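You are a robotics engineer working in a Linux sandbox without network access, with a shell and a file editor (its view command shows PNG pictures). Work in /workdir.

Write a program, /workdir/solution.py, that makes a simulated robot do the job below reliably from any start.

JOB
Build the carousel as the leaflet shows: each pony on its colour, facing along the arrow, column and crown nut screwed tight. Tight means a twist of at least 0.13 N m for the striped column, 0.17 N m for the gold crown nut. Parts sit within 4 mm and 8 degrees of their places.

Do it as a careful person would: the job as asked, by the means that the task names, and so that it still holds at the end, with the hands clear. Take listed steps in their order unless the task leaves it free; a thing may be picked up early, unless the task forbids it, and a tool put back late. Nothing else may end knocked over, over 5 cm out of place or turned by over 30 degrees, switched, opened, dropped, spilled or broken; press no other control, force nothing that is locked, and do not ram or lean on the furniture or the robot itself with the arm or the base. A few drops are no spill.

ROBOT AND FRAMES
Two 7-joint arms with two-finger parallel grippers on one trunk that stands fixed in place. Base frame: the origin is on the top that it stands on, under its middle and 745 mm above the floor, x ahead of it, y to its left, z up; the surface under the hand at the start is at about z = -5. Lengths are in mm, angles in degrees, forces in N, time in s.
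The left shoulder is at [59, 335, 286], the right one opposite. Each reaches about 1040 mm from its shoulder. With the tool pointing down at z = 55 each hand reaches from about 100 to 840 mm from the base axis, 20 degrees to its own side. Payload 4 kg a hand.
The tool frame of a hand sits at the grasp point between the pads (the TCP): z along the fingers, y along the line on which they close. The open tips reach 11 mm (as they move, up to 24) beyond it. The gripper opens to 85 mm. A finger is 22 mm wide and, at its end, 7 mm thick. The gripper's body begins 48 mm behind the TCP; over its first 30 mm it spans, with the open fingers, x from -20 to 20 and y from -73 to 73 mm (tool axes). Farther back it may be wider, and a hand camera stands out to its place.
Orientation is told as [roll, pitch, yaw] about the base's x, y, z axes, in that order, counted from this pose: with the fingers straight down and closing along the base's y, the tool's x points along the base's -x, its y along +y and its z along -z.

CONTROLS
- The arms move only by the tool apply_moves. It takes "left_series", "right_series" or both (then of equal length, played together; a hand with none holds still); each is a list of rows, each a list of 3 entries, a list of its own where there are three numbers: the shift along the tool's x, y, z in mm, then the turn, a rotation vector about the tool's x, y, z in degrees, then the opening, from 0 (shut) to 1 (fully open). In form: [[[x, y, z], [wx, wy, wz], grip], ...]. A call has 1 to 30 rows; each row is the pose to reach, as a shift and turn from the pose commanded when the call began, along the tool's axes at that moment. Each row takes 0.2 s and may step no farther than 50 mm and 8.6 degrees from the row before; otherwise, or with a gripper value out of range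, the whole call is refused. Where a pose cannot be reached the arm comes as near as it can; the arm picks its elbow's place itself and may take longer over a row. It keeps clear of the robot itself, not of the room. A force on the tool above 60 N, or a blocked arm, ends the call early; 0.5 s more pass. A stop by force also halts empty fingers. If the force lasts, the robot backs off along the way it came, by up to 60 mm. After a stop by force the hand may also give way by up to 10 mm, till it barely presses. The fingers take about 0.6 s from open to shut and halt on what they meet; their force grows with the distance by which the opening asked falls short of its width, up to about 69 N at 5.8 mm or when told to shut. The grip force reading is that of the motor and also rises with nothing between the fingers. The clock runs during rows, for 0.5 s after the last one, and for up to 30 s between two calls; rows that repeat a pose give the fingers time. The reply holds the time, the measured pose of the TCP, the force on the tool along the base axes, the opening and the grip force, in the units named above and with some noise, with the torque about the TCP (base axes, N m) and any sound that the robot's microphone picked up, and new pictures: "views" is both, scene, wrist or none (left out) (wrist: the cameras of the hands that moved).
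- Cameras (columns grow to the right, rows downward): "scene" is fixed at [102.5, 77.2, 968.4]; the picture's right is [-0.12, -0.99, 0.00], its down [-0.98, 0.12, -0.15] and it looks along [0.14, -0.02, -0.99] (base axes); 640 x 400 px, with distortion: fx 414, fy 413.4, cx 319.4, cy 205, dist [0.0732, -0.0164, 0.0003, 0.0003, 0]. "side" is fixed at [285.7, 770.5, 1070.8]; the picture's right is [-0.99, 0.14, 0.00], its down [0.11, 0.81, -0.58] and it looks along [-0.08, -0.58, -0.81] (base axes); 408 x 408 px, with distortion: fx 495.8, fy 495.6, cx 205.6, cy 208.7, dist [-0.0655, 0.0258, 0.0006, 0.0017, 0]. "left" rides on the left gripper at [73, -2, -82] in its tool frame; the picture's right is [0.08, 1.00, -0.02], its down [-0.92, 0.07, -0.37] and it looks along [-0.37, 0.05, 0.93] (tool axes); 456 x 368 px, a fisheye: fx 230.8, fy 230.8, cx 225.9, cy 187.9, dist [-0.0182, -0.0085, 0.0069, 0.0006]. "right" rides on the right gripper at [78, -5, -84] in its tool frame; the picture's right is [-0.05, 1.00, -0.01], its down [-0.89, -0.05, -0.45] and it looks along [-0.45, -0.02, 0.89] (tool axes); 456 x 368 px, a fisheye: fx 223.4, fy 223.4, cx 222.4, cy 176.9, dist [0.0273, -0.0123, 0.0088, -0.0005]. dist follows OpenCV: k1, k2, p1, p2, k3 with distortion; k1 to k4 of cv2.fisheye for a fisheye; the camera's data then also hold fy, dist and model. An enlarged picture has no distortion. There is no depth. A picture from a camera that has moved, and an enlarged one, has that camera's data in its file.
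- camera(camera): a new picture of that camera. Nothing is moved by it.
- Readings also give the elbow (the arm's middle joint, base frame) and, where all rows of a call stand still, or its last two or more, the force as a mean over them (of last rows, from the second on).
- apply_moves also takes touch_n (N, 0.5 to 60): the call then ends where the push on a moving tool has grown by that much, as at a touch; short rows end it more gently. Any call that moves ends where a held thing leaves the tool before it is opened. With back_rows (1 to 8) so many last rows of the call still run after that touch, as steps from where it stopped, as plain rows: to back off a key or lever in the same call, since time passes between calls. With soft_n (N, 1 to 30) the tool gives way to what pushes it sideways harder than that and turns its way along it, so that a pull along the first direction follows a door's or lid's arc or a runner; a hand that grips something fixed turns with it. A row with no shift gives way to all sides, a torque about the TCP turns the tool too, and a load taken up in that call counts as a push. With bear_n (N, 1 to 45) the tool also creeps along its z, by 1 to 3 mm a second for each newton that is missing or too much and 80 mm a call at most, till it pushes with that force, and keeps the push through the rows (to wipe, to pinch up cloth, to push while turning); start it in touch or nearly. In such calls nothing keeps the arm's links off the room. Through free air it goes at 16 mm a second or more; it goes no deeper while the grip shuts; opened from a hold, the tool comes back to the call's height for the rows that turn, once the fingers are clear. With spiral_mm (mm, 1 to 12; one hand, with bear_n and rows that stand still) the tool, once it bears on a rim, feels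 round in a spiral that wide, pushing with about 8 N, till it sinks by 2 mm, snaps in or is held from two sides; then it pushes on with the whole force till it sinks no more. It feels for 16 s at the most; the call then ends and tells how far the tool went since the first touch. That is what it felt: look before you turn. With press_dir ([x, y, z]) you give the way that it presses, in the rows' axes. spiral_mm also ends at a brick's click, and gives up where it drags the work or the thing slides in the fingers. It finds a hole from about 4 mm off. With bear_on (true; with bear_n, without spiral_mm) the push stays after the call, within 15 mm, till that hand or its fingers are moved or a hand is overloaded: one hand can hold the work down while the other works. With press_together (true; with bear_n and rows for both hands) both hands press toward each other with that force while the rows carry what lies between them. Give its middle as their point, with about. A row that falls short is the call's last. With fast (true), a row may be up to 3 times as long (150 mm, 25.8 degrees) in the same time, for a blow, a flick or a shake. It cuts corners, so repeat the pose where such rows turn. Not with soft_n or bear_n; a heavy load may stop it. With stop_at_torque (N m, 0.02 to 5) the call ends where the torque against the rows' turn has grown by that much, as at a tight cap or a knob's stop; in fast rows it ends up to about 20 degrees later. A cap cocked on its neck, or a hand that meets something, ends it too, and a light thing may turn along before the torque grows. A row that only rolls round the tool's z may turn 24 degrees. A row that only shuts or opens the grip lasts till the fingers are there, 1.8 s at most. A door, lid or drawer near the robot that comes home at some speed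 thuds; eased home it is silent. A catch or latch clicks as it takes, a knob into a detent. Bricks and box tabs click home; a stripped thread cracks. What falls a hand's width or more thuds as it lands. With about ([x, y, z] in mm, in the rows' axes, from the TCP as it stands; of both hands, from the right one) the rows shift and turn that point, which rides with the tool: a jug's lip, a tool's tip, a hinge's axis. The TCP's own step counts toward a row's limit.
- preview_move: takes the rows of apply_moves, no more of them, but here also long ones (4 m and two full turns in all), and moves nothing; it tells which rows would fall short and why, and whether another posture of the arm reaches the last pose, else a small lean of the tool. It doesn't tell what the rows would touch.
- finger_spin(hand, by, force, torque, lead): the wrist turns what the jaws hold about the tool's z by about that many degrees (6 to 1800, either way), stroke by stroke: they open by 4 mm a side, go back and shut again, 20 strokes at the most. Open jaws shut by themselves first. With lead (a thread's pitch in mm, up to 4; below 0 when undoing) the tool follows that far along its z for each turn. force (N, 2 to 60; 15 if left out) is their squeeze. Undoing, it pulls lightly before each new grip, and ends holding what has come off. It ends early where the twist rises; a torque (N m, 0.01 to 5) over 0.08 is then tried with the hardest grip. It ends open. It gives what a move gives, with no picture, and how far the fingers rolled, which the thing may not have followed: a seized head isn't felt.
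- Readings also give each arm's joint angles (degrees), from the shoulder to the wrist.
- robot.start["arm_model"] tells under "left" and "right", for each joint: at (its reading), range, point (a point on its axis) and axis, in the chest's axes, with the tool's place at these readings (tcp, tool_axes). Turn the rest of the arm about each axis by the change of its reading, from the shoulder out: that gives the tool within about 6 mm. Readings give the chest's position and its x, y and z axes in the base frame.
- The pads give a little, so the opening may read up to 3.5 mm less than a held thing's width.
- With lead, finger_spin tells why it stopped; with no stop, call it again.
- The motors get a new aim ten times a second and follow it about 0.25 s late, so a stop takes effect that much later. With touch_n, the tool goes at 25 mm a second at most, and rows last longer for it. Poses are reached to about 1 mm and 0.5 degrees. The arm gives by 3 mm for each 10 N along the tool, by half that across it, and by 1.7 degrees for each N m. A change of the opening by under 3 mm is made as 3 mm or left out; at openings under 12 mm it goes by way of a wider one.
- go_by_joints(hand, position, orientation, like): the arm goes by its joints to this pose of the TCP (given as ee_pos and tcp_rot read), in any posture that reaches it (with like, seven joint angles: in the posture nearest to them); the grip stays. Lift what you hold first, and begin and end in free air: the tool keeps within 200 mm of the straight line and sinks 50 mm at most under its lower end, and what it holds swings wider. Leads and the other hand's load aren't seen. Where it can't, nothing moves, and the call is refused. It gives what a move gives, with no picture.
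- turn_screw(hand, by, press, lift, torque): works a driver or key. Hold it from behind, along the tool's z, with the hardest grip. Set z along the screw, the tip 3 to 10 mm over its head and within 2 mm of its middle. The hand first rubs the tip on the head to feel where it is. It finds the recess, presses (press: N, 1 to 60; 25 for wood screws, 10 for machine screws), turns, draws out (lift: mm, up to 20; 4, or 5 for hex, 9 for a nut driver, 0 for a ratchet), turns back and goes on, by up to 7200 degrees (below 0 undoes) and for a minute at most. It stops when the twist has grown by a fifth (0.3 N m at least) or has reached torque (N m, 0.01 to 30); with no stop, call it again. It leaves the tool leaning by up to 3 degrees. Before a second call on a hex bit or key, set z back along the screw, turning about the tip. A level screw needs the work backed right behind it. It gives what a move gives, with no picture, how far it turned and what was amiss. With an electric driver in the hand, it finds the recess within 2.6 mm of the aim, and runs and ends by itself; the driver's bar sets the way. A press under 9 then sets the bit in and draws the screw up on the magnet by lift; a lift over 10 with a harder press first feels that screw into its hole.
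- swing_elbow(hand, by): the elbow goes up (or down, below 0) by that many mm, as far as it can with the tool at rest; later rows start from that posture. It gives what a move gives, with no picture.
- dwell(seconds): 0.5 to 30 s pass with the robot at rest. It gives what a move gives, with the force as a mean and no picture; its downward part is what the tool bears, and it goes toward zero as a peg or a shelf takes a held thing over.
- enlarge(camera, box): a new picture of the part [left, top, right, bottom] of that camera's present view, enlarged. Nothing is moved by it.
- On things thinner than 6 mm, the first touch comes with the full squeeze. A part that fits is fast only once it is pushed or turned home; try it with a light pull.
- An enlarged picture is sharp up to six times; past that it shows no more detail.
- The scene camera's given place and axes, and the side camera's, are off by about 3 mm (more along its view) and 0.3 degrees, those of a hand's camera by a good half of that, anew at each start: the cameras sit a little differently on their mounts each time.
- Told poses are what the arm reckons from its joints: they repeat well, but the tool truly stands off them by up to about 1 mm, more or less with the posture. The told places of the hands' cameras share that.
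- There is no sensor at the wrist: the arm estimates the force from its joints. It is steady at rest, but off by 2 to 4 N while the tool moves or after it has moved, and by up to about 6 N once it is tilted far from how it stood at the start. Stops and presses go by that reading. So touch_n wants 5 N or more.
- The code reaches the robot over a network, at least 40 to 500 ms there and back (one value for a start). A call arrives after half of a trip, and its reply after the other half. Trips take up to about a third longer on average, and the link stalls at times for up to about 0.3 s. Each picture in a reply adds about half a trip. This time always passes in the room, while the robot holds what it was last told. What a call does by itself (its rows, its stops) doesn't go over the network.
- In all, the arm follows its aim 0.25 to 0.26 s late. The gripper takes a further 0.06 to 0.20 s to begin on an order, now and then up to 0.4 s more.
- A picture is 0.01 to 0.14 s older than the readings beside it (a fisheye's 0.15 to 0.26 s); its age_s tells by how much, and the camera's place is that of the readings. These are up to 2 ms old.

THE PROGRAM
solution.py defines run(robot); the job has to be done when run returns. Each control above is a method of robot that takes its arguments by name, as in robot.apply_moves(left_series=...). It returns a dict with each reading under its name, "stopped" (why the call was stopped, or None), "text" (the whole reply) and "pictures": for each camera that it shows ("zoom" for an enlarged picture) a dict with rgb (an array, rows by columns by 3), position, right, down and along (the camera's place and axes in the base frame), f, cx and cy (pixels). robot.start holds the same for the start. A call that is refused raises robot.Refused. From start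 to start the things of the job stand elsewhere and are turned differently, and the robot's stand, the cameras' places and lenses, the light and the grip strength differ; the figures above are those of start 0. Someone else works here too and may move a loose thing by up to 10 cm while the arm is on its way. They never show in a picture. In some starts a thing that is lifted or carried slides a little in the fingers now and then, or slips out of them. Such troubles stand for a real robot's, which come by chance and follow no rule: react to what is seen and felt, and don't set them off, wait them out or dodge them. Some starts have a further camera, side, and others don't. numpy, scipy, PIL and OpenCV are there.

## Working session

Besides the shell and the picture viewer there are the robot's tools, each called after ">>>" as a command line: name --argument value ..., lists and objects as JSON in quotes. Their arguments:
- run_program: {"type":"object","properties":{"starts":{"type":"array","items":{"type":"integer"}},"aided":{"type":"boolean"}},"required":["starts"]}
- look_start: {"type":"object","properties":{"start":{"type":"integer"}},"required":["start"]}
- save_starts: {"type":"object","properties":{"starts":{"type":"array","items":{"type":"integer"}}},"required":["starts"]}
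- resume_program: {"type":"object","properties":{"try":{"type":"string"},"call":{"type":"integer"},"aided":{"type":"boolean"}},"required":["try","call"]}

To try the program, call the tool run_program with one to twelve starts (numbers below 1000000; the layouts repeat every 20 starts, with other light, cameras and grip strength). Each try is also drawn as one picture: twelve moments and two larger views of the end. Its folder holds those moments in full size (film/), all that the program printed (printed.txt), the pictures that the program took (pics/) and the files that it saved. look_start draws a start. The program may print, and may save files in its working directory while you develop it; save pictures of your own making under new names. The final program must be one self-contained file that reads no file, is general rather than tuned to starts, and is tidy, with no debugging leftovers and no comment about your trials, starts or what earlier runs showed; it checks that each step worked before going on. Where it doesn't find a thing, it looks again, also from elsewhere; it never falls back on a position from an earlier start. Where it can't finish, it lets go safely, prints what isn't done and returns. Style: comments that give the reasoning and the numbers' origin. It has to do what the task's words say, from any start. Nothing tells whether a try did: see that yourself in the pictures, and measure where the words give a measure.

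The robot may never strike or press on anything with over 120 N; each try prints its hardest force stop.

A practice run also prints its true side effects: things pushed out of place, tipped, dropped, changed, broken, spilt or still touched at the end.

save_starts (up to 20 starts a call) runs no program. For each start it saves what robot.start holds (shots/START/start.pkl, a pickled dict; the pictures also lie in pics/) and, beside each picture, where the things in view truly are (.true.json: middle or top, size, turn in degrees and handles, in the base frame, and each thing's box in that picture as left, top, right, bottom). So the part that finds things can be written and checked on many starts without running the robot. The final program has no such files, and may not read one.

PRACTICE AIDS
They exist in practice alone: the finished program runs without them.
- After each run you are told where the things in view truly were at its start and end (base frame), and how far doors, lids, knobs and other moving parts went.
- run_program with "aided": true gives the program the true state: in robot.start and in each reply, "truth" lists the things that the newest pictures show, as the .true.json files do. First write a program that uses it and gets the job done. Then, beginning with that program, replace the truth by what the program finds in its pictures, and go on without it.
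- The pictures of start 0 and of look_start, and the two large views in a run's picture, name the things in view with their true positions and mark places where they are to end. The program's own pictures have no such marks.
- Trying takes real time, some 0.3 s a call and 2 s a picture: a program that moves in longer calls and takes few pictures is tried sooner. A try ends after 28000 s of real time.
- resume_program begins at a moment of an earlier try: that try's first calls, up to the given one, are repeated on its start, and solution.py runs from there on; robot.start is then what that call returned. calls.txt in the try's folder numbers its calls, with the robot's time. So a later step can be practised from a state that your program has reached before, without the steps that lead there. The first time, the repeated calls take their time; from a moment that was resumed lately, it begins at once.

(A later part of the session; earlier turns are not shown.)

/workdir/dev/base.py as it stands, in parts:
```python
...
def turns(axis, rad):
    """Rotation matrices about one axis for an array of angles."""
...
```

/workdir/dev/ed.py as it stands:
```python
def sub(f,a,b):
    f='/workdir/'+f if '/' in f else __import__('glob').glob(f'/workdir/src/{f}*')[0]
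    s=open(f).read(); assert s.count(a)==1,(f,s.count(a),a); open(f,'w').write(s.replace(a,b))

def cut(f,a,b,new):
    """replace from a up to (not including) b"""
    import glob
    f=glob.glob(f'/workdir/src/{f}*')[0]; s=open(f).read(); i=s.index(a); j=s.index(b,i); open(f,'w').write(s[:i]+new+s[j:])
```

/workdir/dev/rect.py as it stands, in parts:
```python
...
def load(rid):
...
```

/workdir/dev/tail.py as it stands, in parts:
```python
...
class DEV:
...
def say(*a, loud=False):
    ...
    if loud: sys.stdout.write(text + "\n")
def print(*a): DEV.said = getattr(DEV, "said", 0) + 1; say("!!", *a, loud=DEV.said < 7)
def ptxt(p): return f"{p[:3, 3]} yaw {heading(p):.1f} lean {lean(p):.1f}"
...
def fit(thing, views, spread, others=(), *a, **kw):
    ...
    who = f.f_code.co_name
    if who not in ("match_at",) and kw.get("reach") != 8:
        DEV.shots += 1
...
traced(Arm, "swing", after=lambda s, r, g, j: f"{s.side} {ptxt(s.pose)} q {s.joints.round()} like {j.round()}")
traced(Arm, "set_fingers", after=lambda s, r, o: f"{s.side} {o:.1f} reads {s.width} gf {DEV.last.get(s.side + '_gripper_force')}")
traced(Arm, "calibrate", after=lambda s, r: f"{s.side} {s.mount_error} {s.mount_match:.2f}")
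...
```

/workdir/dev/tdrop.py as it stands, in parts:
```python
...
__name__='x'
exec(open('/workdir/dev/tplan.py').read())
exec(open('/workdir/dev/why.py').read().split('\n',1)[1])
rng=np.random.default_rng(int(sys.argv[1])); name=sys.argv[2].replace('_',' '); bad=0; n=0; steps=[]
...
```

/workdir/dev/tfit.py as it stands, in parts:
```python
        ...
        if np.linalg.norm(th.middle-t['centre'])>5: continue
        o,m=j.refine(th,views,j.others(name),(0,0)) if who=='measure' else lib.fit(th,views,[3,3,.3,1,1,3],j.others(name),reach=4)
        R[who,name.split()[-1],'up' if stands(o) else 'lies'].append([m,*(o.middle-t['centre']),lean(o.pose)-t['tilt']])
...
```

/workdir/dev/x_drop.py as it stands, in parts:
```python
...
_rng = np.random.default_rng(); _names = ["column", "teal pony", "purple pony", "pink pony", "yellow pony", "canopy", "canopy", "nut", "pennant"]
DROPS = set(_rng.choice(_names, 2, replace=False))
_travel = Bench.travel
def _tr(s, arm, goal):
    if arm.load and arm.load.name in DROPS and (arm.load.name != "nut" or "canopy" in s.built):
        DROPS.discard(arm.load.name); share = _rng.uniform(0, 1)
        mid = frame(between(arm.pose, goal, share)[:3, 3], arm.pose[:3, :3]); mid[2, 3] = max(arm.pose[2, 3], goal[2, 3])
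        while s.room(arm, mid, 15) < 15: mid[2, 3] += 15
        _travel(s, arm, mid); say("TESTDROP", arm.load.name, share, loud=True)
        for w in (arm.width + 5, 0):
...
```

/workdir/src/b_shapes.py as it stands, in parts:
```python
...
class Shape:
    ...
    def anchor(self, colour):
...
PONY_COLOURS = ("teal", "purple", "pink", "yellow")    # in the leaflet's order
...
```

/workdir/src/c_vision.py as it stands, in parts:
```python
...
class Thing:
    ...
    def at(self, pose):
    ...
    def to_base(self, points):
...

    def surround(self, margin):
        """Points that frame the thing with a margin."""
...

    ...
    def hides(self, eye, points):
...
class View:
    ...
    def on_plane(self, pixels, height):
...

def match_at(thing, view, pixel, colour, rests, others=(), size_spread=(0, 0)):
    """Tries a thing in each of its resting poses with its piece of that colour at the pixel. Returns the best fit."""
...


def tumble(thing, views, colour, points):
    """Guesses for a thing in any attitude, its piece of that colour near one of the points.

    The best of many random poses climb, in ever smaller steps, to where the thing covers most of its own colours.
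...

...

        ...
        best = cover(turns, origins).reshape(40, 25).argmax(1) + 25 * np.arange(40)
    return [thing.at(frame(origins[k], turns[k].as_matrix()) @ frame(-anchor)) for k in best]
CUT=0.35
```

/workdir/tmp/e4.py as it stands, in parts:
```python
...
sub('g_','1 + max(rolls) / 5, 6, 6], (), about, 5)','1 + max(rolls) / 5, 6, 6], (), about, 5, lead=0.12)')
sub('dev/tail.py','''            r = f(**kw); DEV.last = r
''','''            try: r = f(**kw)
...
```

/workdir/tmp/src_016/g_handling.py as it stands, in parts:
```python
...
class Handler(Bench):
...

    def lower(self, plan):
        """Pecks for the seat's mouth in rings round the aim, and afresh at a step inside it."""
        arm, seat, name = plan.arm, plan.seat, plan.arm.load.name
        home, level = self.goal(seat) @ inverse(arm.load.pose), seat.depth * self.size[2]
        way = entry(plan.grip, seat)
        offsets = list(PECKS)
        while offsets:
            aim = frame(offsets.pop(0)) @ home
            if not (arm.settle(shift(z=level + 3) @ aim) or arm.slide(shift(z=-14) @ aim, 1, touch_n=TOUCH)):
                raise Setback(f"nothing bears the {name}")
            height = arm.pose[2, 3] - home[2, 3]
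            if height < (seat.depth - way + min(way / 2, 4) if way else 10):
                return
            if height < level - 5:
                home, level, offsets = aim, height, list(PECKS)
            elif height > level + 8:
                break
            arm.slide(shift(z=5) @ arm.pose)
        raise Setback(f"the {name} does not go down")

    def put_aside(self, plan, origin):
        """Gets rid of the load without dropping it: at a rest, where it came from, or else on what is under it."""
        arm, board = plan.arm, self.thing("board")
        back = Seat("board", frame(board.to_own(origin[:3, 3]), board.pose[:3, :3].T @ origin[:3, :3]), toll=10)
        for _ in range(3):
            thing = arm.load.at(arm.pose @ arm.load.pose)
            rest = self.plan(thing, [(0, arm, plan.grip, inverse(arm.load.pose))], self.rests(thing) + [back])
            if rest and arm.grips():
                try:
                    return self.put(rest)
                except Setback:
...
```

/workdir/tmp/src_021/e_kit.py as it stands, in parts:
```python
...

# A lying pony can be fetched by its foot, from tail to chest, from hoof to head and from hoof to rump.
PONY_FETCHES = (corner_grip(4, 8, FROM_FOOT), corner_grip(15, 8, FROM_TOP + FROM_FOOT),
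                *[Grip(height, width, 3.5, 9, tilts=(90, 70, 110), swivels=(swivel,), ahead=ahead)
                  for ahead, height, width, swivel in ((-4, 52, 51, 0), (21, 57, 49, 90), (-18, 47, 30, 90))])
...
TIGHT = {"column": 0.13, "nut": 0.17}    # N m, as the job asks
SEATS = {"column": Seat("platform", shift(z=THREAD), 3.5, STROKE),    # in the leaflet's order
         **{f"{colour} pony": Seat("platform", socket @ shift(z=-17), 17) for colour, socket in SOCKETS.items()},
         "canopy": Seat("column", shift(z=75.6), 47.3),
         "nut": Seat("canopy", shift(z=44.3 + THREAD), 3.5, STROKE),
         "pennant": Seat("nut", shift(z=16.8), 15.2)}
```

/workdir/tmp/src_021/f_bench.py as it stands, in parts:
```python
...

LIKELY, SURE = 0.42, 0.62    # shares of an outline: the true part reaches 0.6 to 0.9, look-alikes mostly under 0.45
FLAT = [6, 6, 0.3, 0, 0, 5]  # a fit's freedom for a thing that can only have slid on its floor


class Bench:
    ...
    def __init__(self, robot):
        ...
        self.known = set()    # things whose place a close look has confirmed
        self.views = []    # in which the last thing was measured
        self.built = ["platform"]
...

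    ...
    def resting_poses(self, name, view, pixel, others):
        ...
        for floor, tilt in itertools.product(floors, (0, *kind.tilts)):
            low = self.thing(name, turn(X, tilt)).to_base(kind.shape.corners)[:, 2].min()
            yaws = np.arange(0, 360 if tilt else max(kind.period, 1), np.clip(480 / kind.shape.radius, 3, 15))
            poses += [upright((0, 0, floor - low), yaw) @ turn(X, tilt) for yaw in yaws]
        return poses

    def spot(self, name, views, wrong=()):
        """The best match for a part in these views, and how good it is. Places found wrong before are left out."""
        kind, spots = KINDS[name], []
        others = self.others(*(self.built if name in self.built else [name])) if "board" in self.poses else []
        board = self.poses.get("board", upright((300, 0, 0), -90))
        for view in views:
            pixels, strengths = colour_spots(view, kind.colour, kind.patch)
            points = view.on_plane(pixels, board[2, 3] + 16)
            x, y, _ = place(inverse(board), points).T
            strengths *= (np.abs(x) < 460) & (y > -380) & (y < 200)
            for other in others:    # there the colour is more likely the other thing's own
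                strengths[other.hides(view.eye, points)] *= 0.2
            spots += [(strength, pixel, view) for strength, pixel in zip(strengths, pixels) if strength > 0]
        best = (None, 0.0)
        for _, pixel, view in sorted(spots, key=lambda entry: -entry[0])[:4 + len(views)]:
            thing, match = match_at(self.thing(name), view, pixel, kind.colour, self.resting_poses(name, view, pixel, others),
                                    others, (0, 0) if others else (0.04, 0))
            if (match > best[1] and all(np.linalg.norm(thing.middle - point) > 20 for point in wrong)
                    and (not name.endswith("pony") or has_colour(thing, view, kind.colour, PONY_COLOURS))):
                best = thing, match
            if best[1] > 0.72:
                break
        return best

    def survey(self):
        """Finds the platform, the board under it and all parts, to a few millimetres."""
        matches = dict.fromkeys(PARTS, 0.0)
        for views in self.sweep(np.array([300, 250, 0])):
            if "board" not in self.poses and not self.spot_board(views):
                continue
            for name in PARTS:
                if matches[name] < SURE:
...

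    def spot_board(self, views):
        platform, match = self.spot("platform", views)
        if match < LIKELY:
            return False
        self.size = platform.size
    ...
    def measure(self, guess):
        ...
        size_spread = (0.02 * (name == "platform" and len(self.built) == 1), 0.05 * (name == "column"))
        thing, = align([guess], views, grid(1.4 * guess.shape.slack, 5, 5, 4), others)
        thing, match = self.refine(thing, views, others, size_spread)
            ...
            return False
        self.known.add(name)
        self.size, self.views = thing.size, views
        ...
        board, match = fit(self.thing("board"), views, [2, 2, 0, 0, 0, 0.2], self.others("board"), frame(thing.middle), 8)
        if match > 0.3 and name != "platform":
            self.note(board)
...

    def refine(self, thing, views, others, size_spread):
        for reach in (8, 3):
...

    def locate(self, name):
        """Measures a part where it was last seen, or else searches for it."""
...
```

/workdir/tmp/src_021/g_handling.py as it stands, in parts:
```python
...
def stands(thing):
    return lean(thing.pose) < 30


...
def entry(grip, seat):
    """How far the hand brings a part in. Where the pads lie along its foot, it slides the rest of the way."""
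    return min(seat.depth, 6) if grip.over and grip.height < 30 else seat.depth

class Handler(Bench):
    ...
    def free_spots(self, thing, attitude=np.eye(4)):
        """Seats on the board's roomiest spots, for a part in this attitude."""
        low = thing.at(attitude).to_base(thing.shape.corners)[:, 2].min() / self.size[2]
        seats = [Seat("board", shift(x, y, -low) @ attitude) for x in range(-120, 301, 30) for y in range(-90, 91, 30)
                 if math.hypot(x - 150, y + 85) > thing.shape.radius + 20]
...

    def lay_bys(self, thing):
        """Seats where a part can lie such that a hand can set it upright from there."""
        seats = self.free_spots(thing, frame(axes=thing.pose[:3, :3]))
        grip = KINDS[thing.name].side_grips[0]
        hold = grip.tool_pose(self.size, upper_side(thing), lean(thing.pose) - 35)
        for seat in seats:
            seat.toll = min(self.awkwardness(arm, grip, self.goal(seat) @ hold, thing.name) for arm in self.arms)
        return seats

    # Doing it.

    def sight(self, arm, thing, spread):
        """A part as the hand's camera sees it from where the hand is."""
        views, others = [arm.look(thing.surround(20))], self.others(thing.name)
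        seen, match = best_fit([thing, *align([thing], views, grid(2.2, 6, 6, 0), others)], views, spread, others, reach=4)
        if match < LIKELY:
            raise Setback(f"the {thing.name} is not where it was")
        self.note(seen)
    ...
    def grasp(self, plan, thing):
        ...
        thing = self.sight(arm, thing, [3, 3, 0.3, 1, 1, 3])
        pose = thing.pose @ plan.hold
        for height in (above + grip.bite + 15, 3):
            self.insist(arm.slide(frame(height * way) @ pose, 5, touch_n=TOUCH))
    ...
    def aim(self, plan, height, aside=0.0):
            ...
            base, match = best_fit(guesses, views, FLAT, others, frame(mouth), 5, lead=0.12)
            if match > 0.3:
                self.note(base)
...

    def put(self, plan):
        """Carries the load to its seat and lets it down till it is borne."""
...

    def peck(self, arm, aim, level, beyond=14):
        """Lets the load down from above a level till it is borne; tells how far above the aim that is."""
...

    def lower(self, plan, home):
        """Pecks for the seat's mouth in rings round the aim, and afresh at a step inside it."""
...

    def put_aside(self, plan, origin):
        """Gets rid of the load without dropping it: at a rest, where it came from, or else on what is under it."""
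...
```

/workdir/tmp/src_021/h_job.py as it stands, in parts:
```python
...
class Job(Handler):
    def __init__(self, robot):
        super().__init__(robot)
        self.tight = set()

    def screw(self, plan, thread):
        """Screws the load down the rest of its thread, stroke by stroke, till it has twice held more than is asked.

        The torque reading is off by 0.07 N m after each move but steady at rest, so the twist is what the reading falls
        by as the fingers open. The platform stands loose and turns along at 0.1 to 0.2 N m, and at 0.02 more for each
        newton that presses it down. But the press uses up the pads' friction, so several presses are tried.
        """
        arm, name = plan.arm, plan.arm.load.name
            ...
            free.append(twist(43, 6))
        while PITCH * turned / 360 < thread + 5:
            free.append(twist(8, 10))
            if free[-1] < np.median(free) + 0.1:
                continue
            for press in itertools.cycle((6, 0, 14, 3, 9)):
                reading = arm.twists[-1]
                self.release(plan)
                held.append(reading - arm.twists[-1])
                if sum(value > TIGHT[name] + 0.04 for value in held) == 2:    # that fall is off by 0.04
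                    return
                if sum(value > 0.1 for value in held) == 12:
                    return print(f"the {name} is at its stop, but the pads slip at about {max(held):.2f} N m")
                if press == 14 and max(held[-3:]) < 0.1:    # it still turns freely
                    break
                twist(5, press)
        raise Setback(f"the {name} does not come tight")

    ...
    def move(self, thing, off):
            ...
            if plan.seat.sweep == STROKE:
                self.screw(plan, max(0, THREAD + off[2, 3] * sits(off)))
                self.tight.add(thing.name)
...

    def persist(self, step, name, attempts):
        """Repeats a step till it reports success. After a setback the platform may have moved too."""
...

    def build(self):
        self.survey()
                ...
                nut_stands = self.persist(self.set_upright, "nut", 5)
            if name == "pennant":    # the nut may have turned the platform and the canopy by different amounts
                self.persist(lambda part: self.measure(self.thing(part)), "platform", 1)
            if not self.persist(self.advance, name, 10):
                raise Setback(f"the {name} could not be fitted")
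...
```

```bash
cd /workdir; cat > dev/thr3.py <<'E'
import re,sys,glob
for f in sorted(glob.glob(f'/workdir/runs/{sys.argv[1]}_start*/log.txt')):
    name=None; row=[]; on=False; prev=''; plan=''; plat=''
    for l in open(f):
        m=re.match(r'\[ *(\d+) +[\d.]+\] +(.*)',l)
        if not m: continue
        t=' '.join(m[2].split()).replace('[ ','[').replace(' ]',']')
        if t.startswith('advance'): name=t[8:]
        if name and sys.argv[2] in name and re.search(r'aim (nut|platform|column|canopy|board)',t): on=t.split()[2]; row=[]
        if on and t.startswith('slide') and prev.startswith('stopped'):
            v=re.findall(r'\[(.*?)\]',t); left=[float(x) for x in v[0].split()]; p=[float(x) for x in v[1].split()]
            if not row: z0=p[2]+left[2]+14
            row.append(f"{p[2]-z0:.1f}")
        if on and (t.startswith('withdraw') or t.startswith('plan') or t.startswith('screw')):
            if len(row)>=int(sys.argv[3]): print(f.split('/')[-2],name,'->',on,m[1],plan,'NO' if t.startswith('plan') else 'OK',' '.join(row[:13]),len(row))
            on=False
        if t.startswith('plan ->') and 'None' not in t: plan=t.split()[3]+' '+t.split()[-3]
        prev=t
E
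python3 dev/thr3.py '0[12][167]' pennant 1; python3 dev/thr3.py '021' pony 2;  python3 dev/thr3.py '021' canopy 1; for s in 1 20 22 27 29 30 34 36 37; do grep -B12 -m1 'advance pennant' runs/021_start$s/log.txt | grep 'fit.*measure platform' | sed 's/.*m=\([0-9.]*\).*err.*yaw \(.*\) tilt.*/\1:\2/' | tr '\n' ' '; echo; done
```

```text
016_start1 pennant -> nut 1745 h53 135.0 OK -2.7 1
016_start11 pennant -> nut 574 h22 135.0 OK 2.6 1
016_start12 pennant -> nut 668 h53 125.0 OK -1.6 1
016_start13 pennant -> nut 648 h53 110.0 OK 0.7 1
016_start15 pennant -> nut 566 h22 110.0 OK 11.6 1
016_start3 pennant -> nut 613 h53 125.0 OK -0.3 1
016_start4 pennant -> nut 1491 h53 110.0 OK 0.2 1
016_start7 pennant -> nut 559 h53 125.0 OK 16.9 -1.0 2
017_start3 pennant -> board 601 h53 146.4 OK -5.0 1
017_start3 pennant -> nut 664 h53 118.0 OK -1.8 1
017_start5 pennant -> nut 993 h22 118.0 OK 5.6 1
021_start1 pennant -> nut 983 h53 135.0 OK -2.2 1
021_start20 pennant -> nut 1583 h53 118.0 OK -0.4 1
021_start22 pennant -> nut 736 h22 135.0 OK 2.3 1
021_start27 pennant -> nut 670 h53 118.0 OK -1.6 1
021_start29 pennant -> nut 1342 h22 100.0 NO 13.1 13.3 13.2 13.6 13.1 13.3 13.2 16.5 16.2 16.4 16.3 16.5 13.4 37
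021_start29 pennant -> nut 1391 h22 100.0 OK 10.4 1
021_start30 pennant -> nut 1092 h22 100.0 OK 9.9 1
021_start34 pennant -> nut 833 h22 118.0 OK 17.0 4.8 2
021_start36 pennant -> nut 811 h53 125.0 OK 0.5 1
021_start37 pennant -> nut 906 h22 100.0 OK 10.7 1
021_start20 pink pony -> platform 411 h89 180.0 OK 16.8 0.0 2
021_start29 yellow pony -> platform 487 h89 180.0 OK 15.8 16.1 -0.9 3
021_start39 teal pony -> platform 527 h89 180.0 NO 16.6 16.5 16.7 16.6 16.5 16.7 16.6 16.8 16.4 16.7 16.6 16.6 17.9 37
021_start39 purple pony -> platform 621 h89 180.0 OK 16.2 16.3 -0.3 3
021_start1 canopy -> column 364 h37 180.0 OK -0.6 1
021_start20 canopy -> column 483 h37 180.0 OK 0.0 1
021_start22 canopy -> column 385 h37 180.0 OK -0.3 1
021_start27 canopy -> column 446 h37 180.0 OK 36.8 1.1 2
021_start29 canopy -> column 533 h37 180.0 OK 14.5 14.5 0.5 3
021_start30 canopy -> column 565 h37 180.0 OK 1.0 1
021_start32 canopy -> column 533 h37 180.0 OK 0.1 1
021_start34 canopy -> column 394 h37 180.0 OK 0.9 1
021_start36 canopy -> column 571 h37 180.0 OK 35.6 -0.3 2
021_start37 canopy -> column 560 h37 180.0 OK 0.9 1
0.58:0 0.39:-107 0.10:-64 
0.43:26 0.56:0 0.56:0 
0.69:0 
0.63:-0 
0.66:-0 
0.48:43 0.62:0 
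0.51:27 0.65:0 
0.65:-1 
0.69:-1 
```

```bash
cd /workdir; cat > /tmp/e2.py <<'E'
import sys; sys.path.insert(0,'/workdir/dev')
from ed import *
sub('c',"CUT=0.35\n","")
sub('c',"- CUT)","- 0.35)")
cut('c','def match_at(','def tumble(','''def set_at(thing, view, pixel, colour, rests):
    """The best guesses for a thing in one of its resting poses, with its piece of that colour near the pixel."""
    marks = [thing.at(rest).to_base(thing.shape.anchor(colour)) for rest in rests]
    guesses = [thing.at(frame(view.on_plane(pixel[None], mark[2])[0] - mark) @ rest) for rest, mark in zip(rests, marks)]
    return align(guesses, [view], grid(1.4 * thing.shape.slack, 5, 5, 0), count=4)


''')
sub('c','''    """Guesses for a thing in any attitude, its piece of that colour near one of the points.
''','''    """The best guesses for a thing in any attitude, with its piece of that colour near one of the points.
''')
sub('c','''    return [thing.at(frame(origins[k], turns[k].as_matrix()) @ frame(-anchor)) for k in best]
''','''    guesses = [thing.at(frame(origins[k], turns[k].as_matrix()) @ frame(-anchor)) for k in best]
    return align(guesses, views, grid(1.5, 1, 1, 1), count=4)
''')
sub('c','''    def surround(self, margin):''','''    def grounded(self, pose):
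        """The pose, raised or lowered till the thing would rest on z = 0."""
        return shift(z=-self.at(pose).to_base(self.shape.corners)[:, 2].min()) @ pose

    def surround(self, margin):''')
# bench
sub('f','''LIKELY, SURE = 0.42, 0.62    # shares of an outline: the true part reaches 0.6 to 0.9, look-alikes mostly under 0.45
FLAT = [6, 6, 0.3, 0, 0, 5]  # a fit's freedom for a thing that can only have slid on its floor
''','''# Shares of an outline that lie on edges. The true part reaches 0.4 to 0.9, an empty
# place under 0.2, and the best look-alike in a whole picture seldom over 0.45.
FAINT, LIKELY, SURE = 0.3, 0.42, 0.62
FLAT = [6, 6, 0.3, 0, 0, 5]    # a fit's freedom for a thing that can only have slid on its floor
''')
sub('f','''            low = self.thing(name, turn(X, tilt)).to_base(kind.shape.corners)[:, 2].min()
''','''            rest = self.thing(name).grounded(turn(X, tilt))
''')
sub('f','''upright((0, 0, floor - low), yaw) @ turn(X, tilt) for yaw in yaws]''','''upright((0, 0, floor), yaw) @ rest for yaw in yaws]''')
cut('f','    def spot(self','    def survey','''    def spot(self, name, views, wrong=()):
        """The best match for a part in these views, and how good it is. Places found wrong before are left out."""
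        kind, part, spots = KINDS[name], self.thing(name), []
        others = self.others(*(self.built if name in self.built else [name]))[1:] if "board" in self.poses else []
        board = self.poses.get("board", upright((300, 0, 0), -90))
        for view in views:
            pixels, strengths = colour_spots(view, kind.colour, kind.patch)
            points = view.on_plane(pixels, board[2, 3] + 16)
            x, y, _ = place(inverse(board), points).T
            strengths *= (np.abs(x) < 460) & (y > -380) & (y < 200)
            for other in others:    # there the colour is more likely the other thing's own
                strengths[other.hides(view.eye, points)] *= 0.2
            spots += [(strength, pixel, view) for strength, pixel in zip(strengths, pixels) if strength > 0]
        spots = sorted(spots, key=lambda entry: -entry[0])[:4 + len(views)]
        best = (None, 0.0)
        for propped, (_, pixel, view) in itertools.product(range(1 + (name in self.handled)), spots):
            if best[1] > (SURE if propped else SURE + 0.1):
                break
            if propped:
                ray = np.vstack([view.on_plane(pixel[None], board[2, 3] + height) for height in (10, 25, 40, 55)])
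                guesses, spread = tumble(part, [view], kind.colour, ray), [4, 4, 8, 10, 10, 10]
            else:
                rests = self.resting_poses(name, view, pixel, others)
                guesses, spread = set_at(part, view, pixel, kind.colour, rests), [4, 4, 4, 4, 4, 6]
            thing, match = best_fit(guesses, [view], spread, others, None, 4 * kind.shape.slack, (0.04 * (not others), 0))
            if (match > best[1] and all(np.linalg.norm(thing.middle - point) > 20 for point in wrong)
                    and (not name.endswith("pony") or has_colour(thing, view, kind.colour, PONY_COLOURS))):
                best = thing, match
        return best

''')
sub('f','''        self.views = []    # in which''','''        self.handled = set()    # things that a hand has been at, which may lie in any attitude
        self.views = []    # in which''')
cut('f','        thing, = align([guess], views, grid(1.4','        self.known.add(name)','''        thing, match = guess, 0.0
        for other in self.guesses(guess, views, others):
            for reach in (8, 3):
                other, share = fit(other, views, [5, 5, 5, 8, 8, 8], others, reach=reach, size_spread=size_spread)
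            if share > match:
                thing, match = other, share
            if match >= SURE:
                break
        if match < (FAINT if name in self.known and max(apart(thing.pose, guess.pose)) < 8 else SURE - 0.07):
            return False
''')
cut('f','    def refine(self','    def locate(self','''    def guesses(self, first, views, others):
        """Where to look for a part in close views: near the first guess, in any resting pose, in any attitude."""
        yield from align([first], views, grid(1.4 * first.shape.slack, 5, 5, 4), others)
        for view in views:
            other, match = self.spot(first.name, [view])
            if match > FAINT:
                first, = align([other], views, np.outer(np.arange(-70, 30, 1.5), unit(other.middle - view.eye)), others)
                yield first
        if first.name in self.handled:
            colour = KINDS[first.name].colour
            yield from tumble(first, views, colour, first.to_base(first.shape.anchor(colour)) + grid(8, 2, 2, 4))

''')
# handling
sub('g','''    return lean(thing.pose) < 30
''','''    return lean(thing.pose) < (30 if KINDS[thing.name].side_grips else 75)
''')
sub('g','min(seat.depth, 6) if','min(seat.depth, 5) if')
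sub('g','''        low = thing.at(attitude).to_base(thing.shape.corners)[:, 2].min() / self.size[2]
        seats = [Seat("board", shift(x, y, -low) @ attitude) for x''','''        rest = thing.grounded(attitude)
        seats = [Seat("board", shift(x, y) @ rest) for x''')
cut('g','    def lay_bys(','    # Doing it.','''    def lay_bys(self, thing):
        """Seats where a part can lie such that a hand can set it upright from there.

        A part that is propped up is tipped by up to 35 degrees, and falls the rest of the way.
        """
        kind, attitude = KINDS[thing.name], frame(axes=thing.pose[:3, :3])
        face = place(attitude, unit(attitude[2, :3] * (not kind.period, 1, 0)))    # that is to look up
        tip, angle = np.cross(face, Z), math.degrees(math.acos(face[2]))
        seats = self.free_spots(thing, turn(tip, angle) @ attitude)
        for seat in seats:
            flat, grip = thing.at(self.goal(seat)), kind.side_grips[0]
            pose = flat.pose @ grip.tool_pose(self.size, upper_side(flat), 55)
            seat.toll = min(self.awkwardness(arm, grip, pose, thing.name) for arm in self.arms)
            seat.pose = thing.grounded(seat.pose @ turn(tip @ attitude[:3, :3], min(0, 35 - angle)))
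        return seats

''')
sub('g','''        if match < LIKELY:
            raise Setback(f"the {thing.name} is not where it was")''','''        if match < (FAINT if np.linalg.norm(seen.middle - thing.middle) < 3 else LIKELY):
            raise Setback(f"the {thing.name} is not where it was")''')
sub('g','''        pose = thing.pose @ plan.hold
        for height''','''        self.handled |= {thing.name} - {"nut"}    # the nut is too round to stay propped
        pose = thing.pose @ plan.hold
        for height''')
sub('g','            if match > 0.3:','            if match > FAINT:')
sub('f','if match > 0.3 and name','if match > FAINT and name')
cut('g','    def put(self, plan):','    def peck(','''    def line_up(self, plan):
        """Brings the load over its seat, and returns the tool's pose for when it is in."""
        arm, seat, name = plan.arm, plan.seat, plan.arm.load.name
        if name == "canopy":    # it hides all that is under it
            self.aim(plan, 20, 105)
        for _ in range(3):
            before = self.goal(seat) @ inverse(arm.load.pose)
            self.aim(plan, 18)
            if seat.sweep == STROKE and lean(plan.hold @ arm.load.pose) > 8:
                raise Setback(f"the {name} hangs too crooked to be screwed in")
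            if max(apart(before, self.goal(seat) @ inverse(arm.load.pose))) < 3:
                break
        return self.goal(seat) @ inverse(arm.load.pose)

    def put(self, plan):
        """Carries the load to its seat and lets it down till it is borne."""
        self.insist(plan.arm.slide(shift(z=25) @ plan.arm.pose, 6))
        if not (self.start_thread if plan.seat.sweep == STROKE else self.lower)(plan):
            raise Setback(f"the {plan.arm.load.name} does not go down")

''')
cut('g','    def lower(self','    def put_aside(','''    def lower(self, plan):
        """Pecks for the seat's mouth in rings round the aim, and afresh at a step inside it."""
        home, way, depth = self.line_up(plan), entry(plan.grip, plan.seat), plan.seat.depth
        offsets = list(PECKS)
        rim = level = clear = depth * self.size[2]
        while offsets:
            aim = frame(offsets.pop(0)) @ home
            height = self.peck(plan.arm, aim, clear, 14 if depth else 50)
            if height < (max(rim, depth) - way + min(way / 2, 4) if way else 10):
                return True
            if height < level - 5:
                home, level, offsets = aim, height, list(PECKS)
            elif height > level + 8:
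                break
            rim, clear = max(rim, height), height
        return False

    def start_thread(self, plan):
        """Sets the load on its thread by sight, as pecking about would shift the loose platform.

        It is on when it has sunk into the mouth, or when it holds against a light pull.
        """
        arm, depth = plan.arm, plan.seat.depth
        for share in (0.5, 0.7, 0.9):
            height = self.peck(arm, self.line_up(plan), depth)
            if height < share * depth or arm.slide(shift(z=20) @ arm.pose, 2, touch_n=TOUCH):
                return height > -5
        return False

''')
sub('e','''Seat("platform", shift(z=THREAD), 3.5, STROKE)''','''Seat("platform", shift(z=THREAD), 4.6, STROKE)''')
sub('e','''shift(z=44.3 + THREAD), 3.5, STROKE)''','''shift(z=44.3 + THREAD), 2.8, STROKE)''')
sub('e','''# A lying pony can be fetched by its foot, from tail to chest, from hoof to head and from hoof to rump.
PONY_FETCHES = (corner_grip(4, 8, FROM_FOOT), corner_grip(15, 8, FROM_TOP + FROM_FOOT),
''','''# A lying pony can be fetched by its foot, by its flanks, from tail to chest, from hoof to head and from hoof to rump.
PONY_FETCHES = (corner_grip(4, 8, FROM_FOOT), corner_grip(15, 8, FROM_TOP + FROM_FOOT),
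                Grip(10, 10, 5, 12, tilts=FROM_FOOT + (150, 165)), Grip(54, 12, 3, 20, tilts=FROM_TOP + FROM_FOOT),
''')
# job
cut('h','        while PITCH * turned / 360 < thread + 5:','        raise Setback(f"the {name} does not come tight")','''        while PITCH * turned / 360 < thread + 5:
            free.append(twist(8, 9))
            if free[-1] < np.median(free) + 0.1:
                continue
            for count in itertools.count():
                reading = arm.twists[-1]
                self.release(plan)
                held.append(reading - (arm.twists[-1] + np.median(free)) / 2)
                if sum(value > TIGHT[name] + 0.04 for value in held) == 2:    # that measure is off by 0.04
                    return
                if sum(value > 0.1 for value in held) == 14:
                    return print(f"the {name} is at its stop, but the pads slip at about {max(held):.2f} N m")
                if count and np.mean(held[-2:]) < 0.09:    # it still turns freely
                    break
                twist((15, 8)[count % 2], (7, 4, 12)[count % 3])    # a fresh grip has up to 10 degrees of slack
''')
sub('h','''        The torque reading is off by 0.07 N m after each move but steady at rest, so the twist is what the reading falls
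        by as the fingers open. The platform stands loose and turns along at 0.1 to 0.2 N m, and at 0.02 more for each
        newton that presses it down. But the press uses up the pads' friction, so several presses are tried.
''','''        The torque reading wanders by 0.07 N m, so its zero is taken both from the free turning and from opening the
        fingers on the spot. The platform stands loose and turns along at 0.1 to 0.2 N m, and at 0.02 more for each
        newton that presses it down. But the press uses up the pads' friction, so several presses are tried.
''')
sub('h','''        self.tight = set()
''','''        self.tight = set()
        self.shaken = False    # the carousel may have been shifted or turned
''')
sub('h','''                self.screw(plan, max''','''                self.shaken = True
                self.screw(plan, max''')
cut('h','    def persist(','    def build(','''    def find_carousel(self):
        self.shaken = False
        self.locate("canopy" if "canopy" in self.built else "platform")
        if "canopy" in self.built:    # the nut can turn the two by different amounts
            self.measure(self.thing("platform"))

    def persist(self, step, name, attempts):
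        """Repeats a step till it reports success."""
        for _ in range(attempts):
            try:
                if self.shaken:
                    self.find_carousel()
                if step(name):
                    return True
            except Setback as trouble:
                print(trouble)
                self.shaken = True
        return False

''')
sub('h','''            if name == "pennant":    # the nut may have turned the platform and the canopy by different amounts
                self.persist(lambda part: self.measure(self.thing(part)), "platform", 1)
''','')
sub('h','name, 10):','name, 14):')
sub('dev/tail.py','if who not in ("match_at",)','if who not in ("spot",)')
sub('dev/tail.py','''gf {DEV.last.get(s.side + '_gripper_force')}")''','''gf {DEV.last.get(s.side + '_gripper_force')} T {s.twists[-1]}")''')
sub('dev/tfit.py',"j.refine(th,views,j.others(name),(0,0))","lib.fit(th,views,[5,5,5,8,8,8],j.others(name),reach=4)")
E
python3 /tmp/e2.py; cat dev/tdrop.py
```

```text
# tdrop.py SEED name reps : random lying poses, is there a plan chain?
__name__='x'
exec(open('/workdir/dev/tplan.py').read())
exec(open('/workdir/dev/why.py').read().split('\n',1)[1])
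rng=np.random.default_rng(int(sys.argv[1])); name=sys.argv[2].replace('_',' '); bad=0; n=0; steps=[]
while n<int(sys.argv[3]):
    s=rng.integers(20); j=layout(s,rng)
    for m in SEATS:
        if m==name: break
        j.poses[m]=j.goal(SEATS[m])@shift(z=-THREAD*(m in TIGHT)); j.built.append(m)
    b=j.thing('board'); a=b.to_own(j.thing(name).middle); c=a+rng.uniform(0,1)*(np.array([0,-20,0])-a)+rng.normal(0,50,3)
    if len(sys.argv)>4: c=np.array([-220,90,0])+rng.normal(0,65,3)
    R=upright((0,0,0),rng.uniform(0,360))@turn(X,rng.choice(KINDS[name].tilts)); th=j.thing(name,R); P=frame(b.to_base(c)-th.middle)@R
    P[2,3]+=b.pose[2,3]-5.7-j.thing(name,P).to_base(th.shape.corners)[:,2].min()
    if j.thing(name,shift(z=.3)@P).clearance([b],1)<0: P[2,3]+=5.7
    if j.thing(name,shift(z=.3)@P).clearance(j.others(name)+[b],1)<0: continue
    n+=1; j.poses[name]=P; k=0
    while True:
        th=j.thing(name); p=j.choose(th,inverse(j.goal(SEATS[name]))@th.pose)
        if p is None and j.wary: j.wary=False; continue
        if p is None or k>4: bad+=1; print('layout',s,'step',k,end=' '); why(j,name,3); break
        j.poses[name]=j.goal(p.seat); k+=1
        if p.seat.base!='board': steps.append(k); break
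print(name,'bad',bad,'of',n,np.bincount(steps))
```

```bash
cd /workdir; cat > /tmp/e3.py <<'E'
import sys; sys.path.insert(0,'/workdir/dev')
from ed import *
cut('f','    def guesses(self','    def locate(self','''    def guesses(self, first, views, others):
        """Where to look for a part in close views: near the first guess, in any resting pose, in any attitude."""
        yield from align([first], views, grid(1.4 * first.shape.slack, 5, 5, 4), others)
        colour, tried = KINDS[first.name].colour, [first]
        for view in views:
            other, match = self.spot(first.name, [view])
            if match > FAINT:
                tried += align([other], views, np.outer(np.arange(-70, 30, 1.5), unit(other.middle - view.eye)), others)
                yield tried[-1]
        if first.name in self.handled:
            points = [thing.to_base(thing.shape.anchor(colour)) + grid(8, 1, 1, 3) for thing in tried]
            yield from tumble(first, views, colour, np.vstack(points))

''')
sub('g','''        home, way, depth = self.line_up(plan), entry(plan.grip, plan.seat), plan.seat.depth
        offsets = list(PECKS)
        rim = level = clear = depth * self.size[2]
''','''        home, offsets, way = self.line_up(plan), list(PECKS), entry(plan.grip, plan.seat) * self.size[2]
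        rim = level = clear = plan.seat.depth * self.size[2]
''')
sub('g','14 if depth else 50','14 if way else 50')
sub('g','max(rim, depth) - way','rim - way')
sub('dev/tdrop.py',"if len(sys.argv)>4:","if 'init' in sys.argv:")
sub('dev/tdrop.py',"rng.choice(KINDS[name].tilts));","rng.uniform(40,140) if 'any' in sys.argv else rng.choice(KINDS[name].tilts))@turn(Z,rng.uniform(0,360)*('any' in sys.argv));")
sub('dev/x_drop.py','''DROPS = set(_rng.choice(_names, 2, replace=False))''','''DROPS = {n for n in SEATS if _rng.uniform() < (0.8 if "pony" in n else 0.25)}''')
sub('dev/x_drop.py',"share = _rng.uniform(0, 1)","share = max(0, _rng.uniform(-0.3, 1))")
sub('dev/x_drop.py',"say(\"TESTDROP\", arm.load.name, share, loud=True)","say(\"TESTDROP\", arm.load.name, float(share))")
sub('dev/tail.py',"loud=DEV.said < 7","loud=DEV.said < 3 or 'not done' in str(a)")
E
python3 /tmp/e3.py; cd dev; (time python3 tdrop.py 1 yellow_pony 25 any) > ../tmp/o1 2>&1 & (python3 tdrop.py 2 nut 10; python3 tdrop.py 2 pennant 10 any;  python3 tdrop.py 2 column 10 any) > ../tmp/o2 2>&1; wait; cut -c1-200 ../tmp/o1 ../tmp/o2 | tail -50
```

```text
layout 6 step 1 ends on board [[ -60.   90.   36.]
 [-125.   19.    5.]
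 [-108.   73.   40.]] world [383.  42.  21.]
(10, ()) 9
(57, ()) 3
(10, ('body:surr',)) 3
layout 19 step 0 ends on board [[-370.   35.   32.]
 [-276.   50.    2.]
 [-324.   14.   30.]] world [234. 257.  21.]
(4, ()) 4
(10, ()) 4
(15, ()) 10
yellow pony bad 2 of 25 [ 0  0 11  5  6  1]

real	1m4.717s
user	1m1.488s
sys	0m0.220s
nut bad 0 of 10 [0 0 4 6]
pennant bad 0 of 10 [0 8 2]
column bad 0 of 10 [0 0 8 2]
```

```bash
cd /workdir
python3 dev/build.py tries=12 extra=dev/x_drop.py; rm -rf tmp/src_022; cp -r src tmp/src_022
```

```text
1826 lines
```

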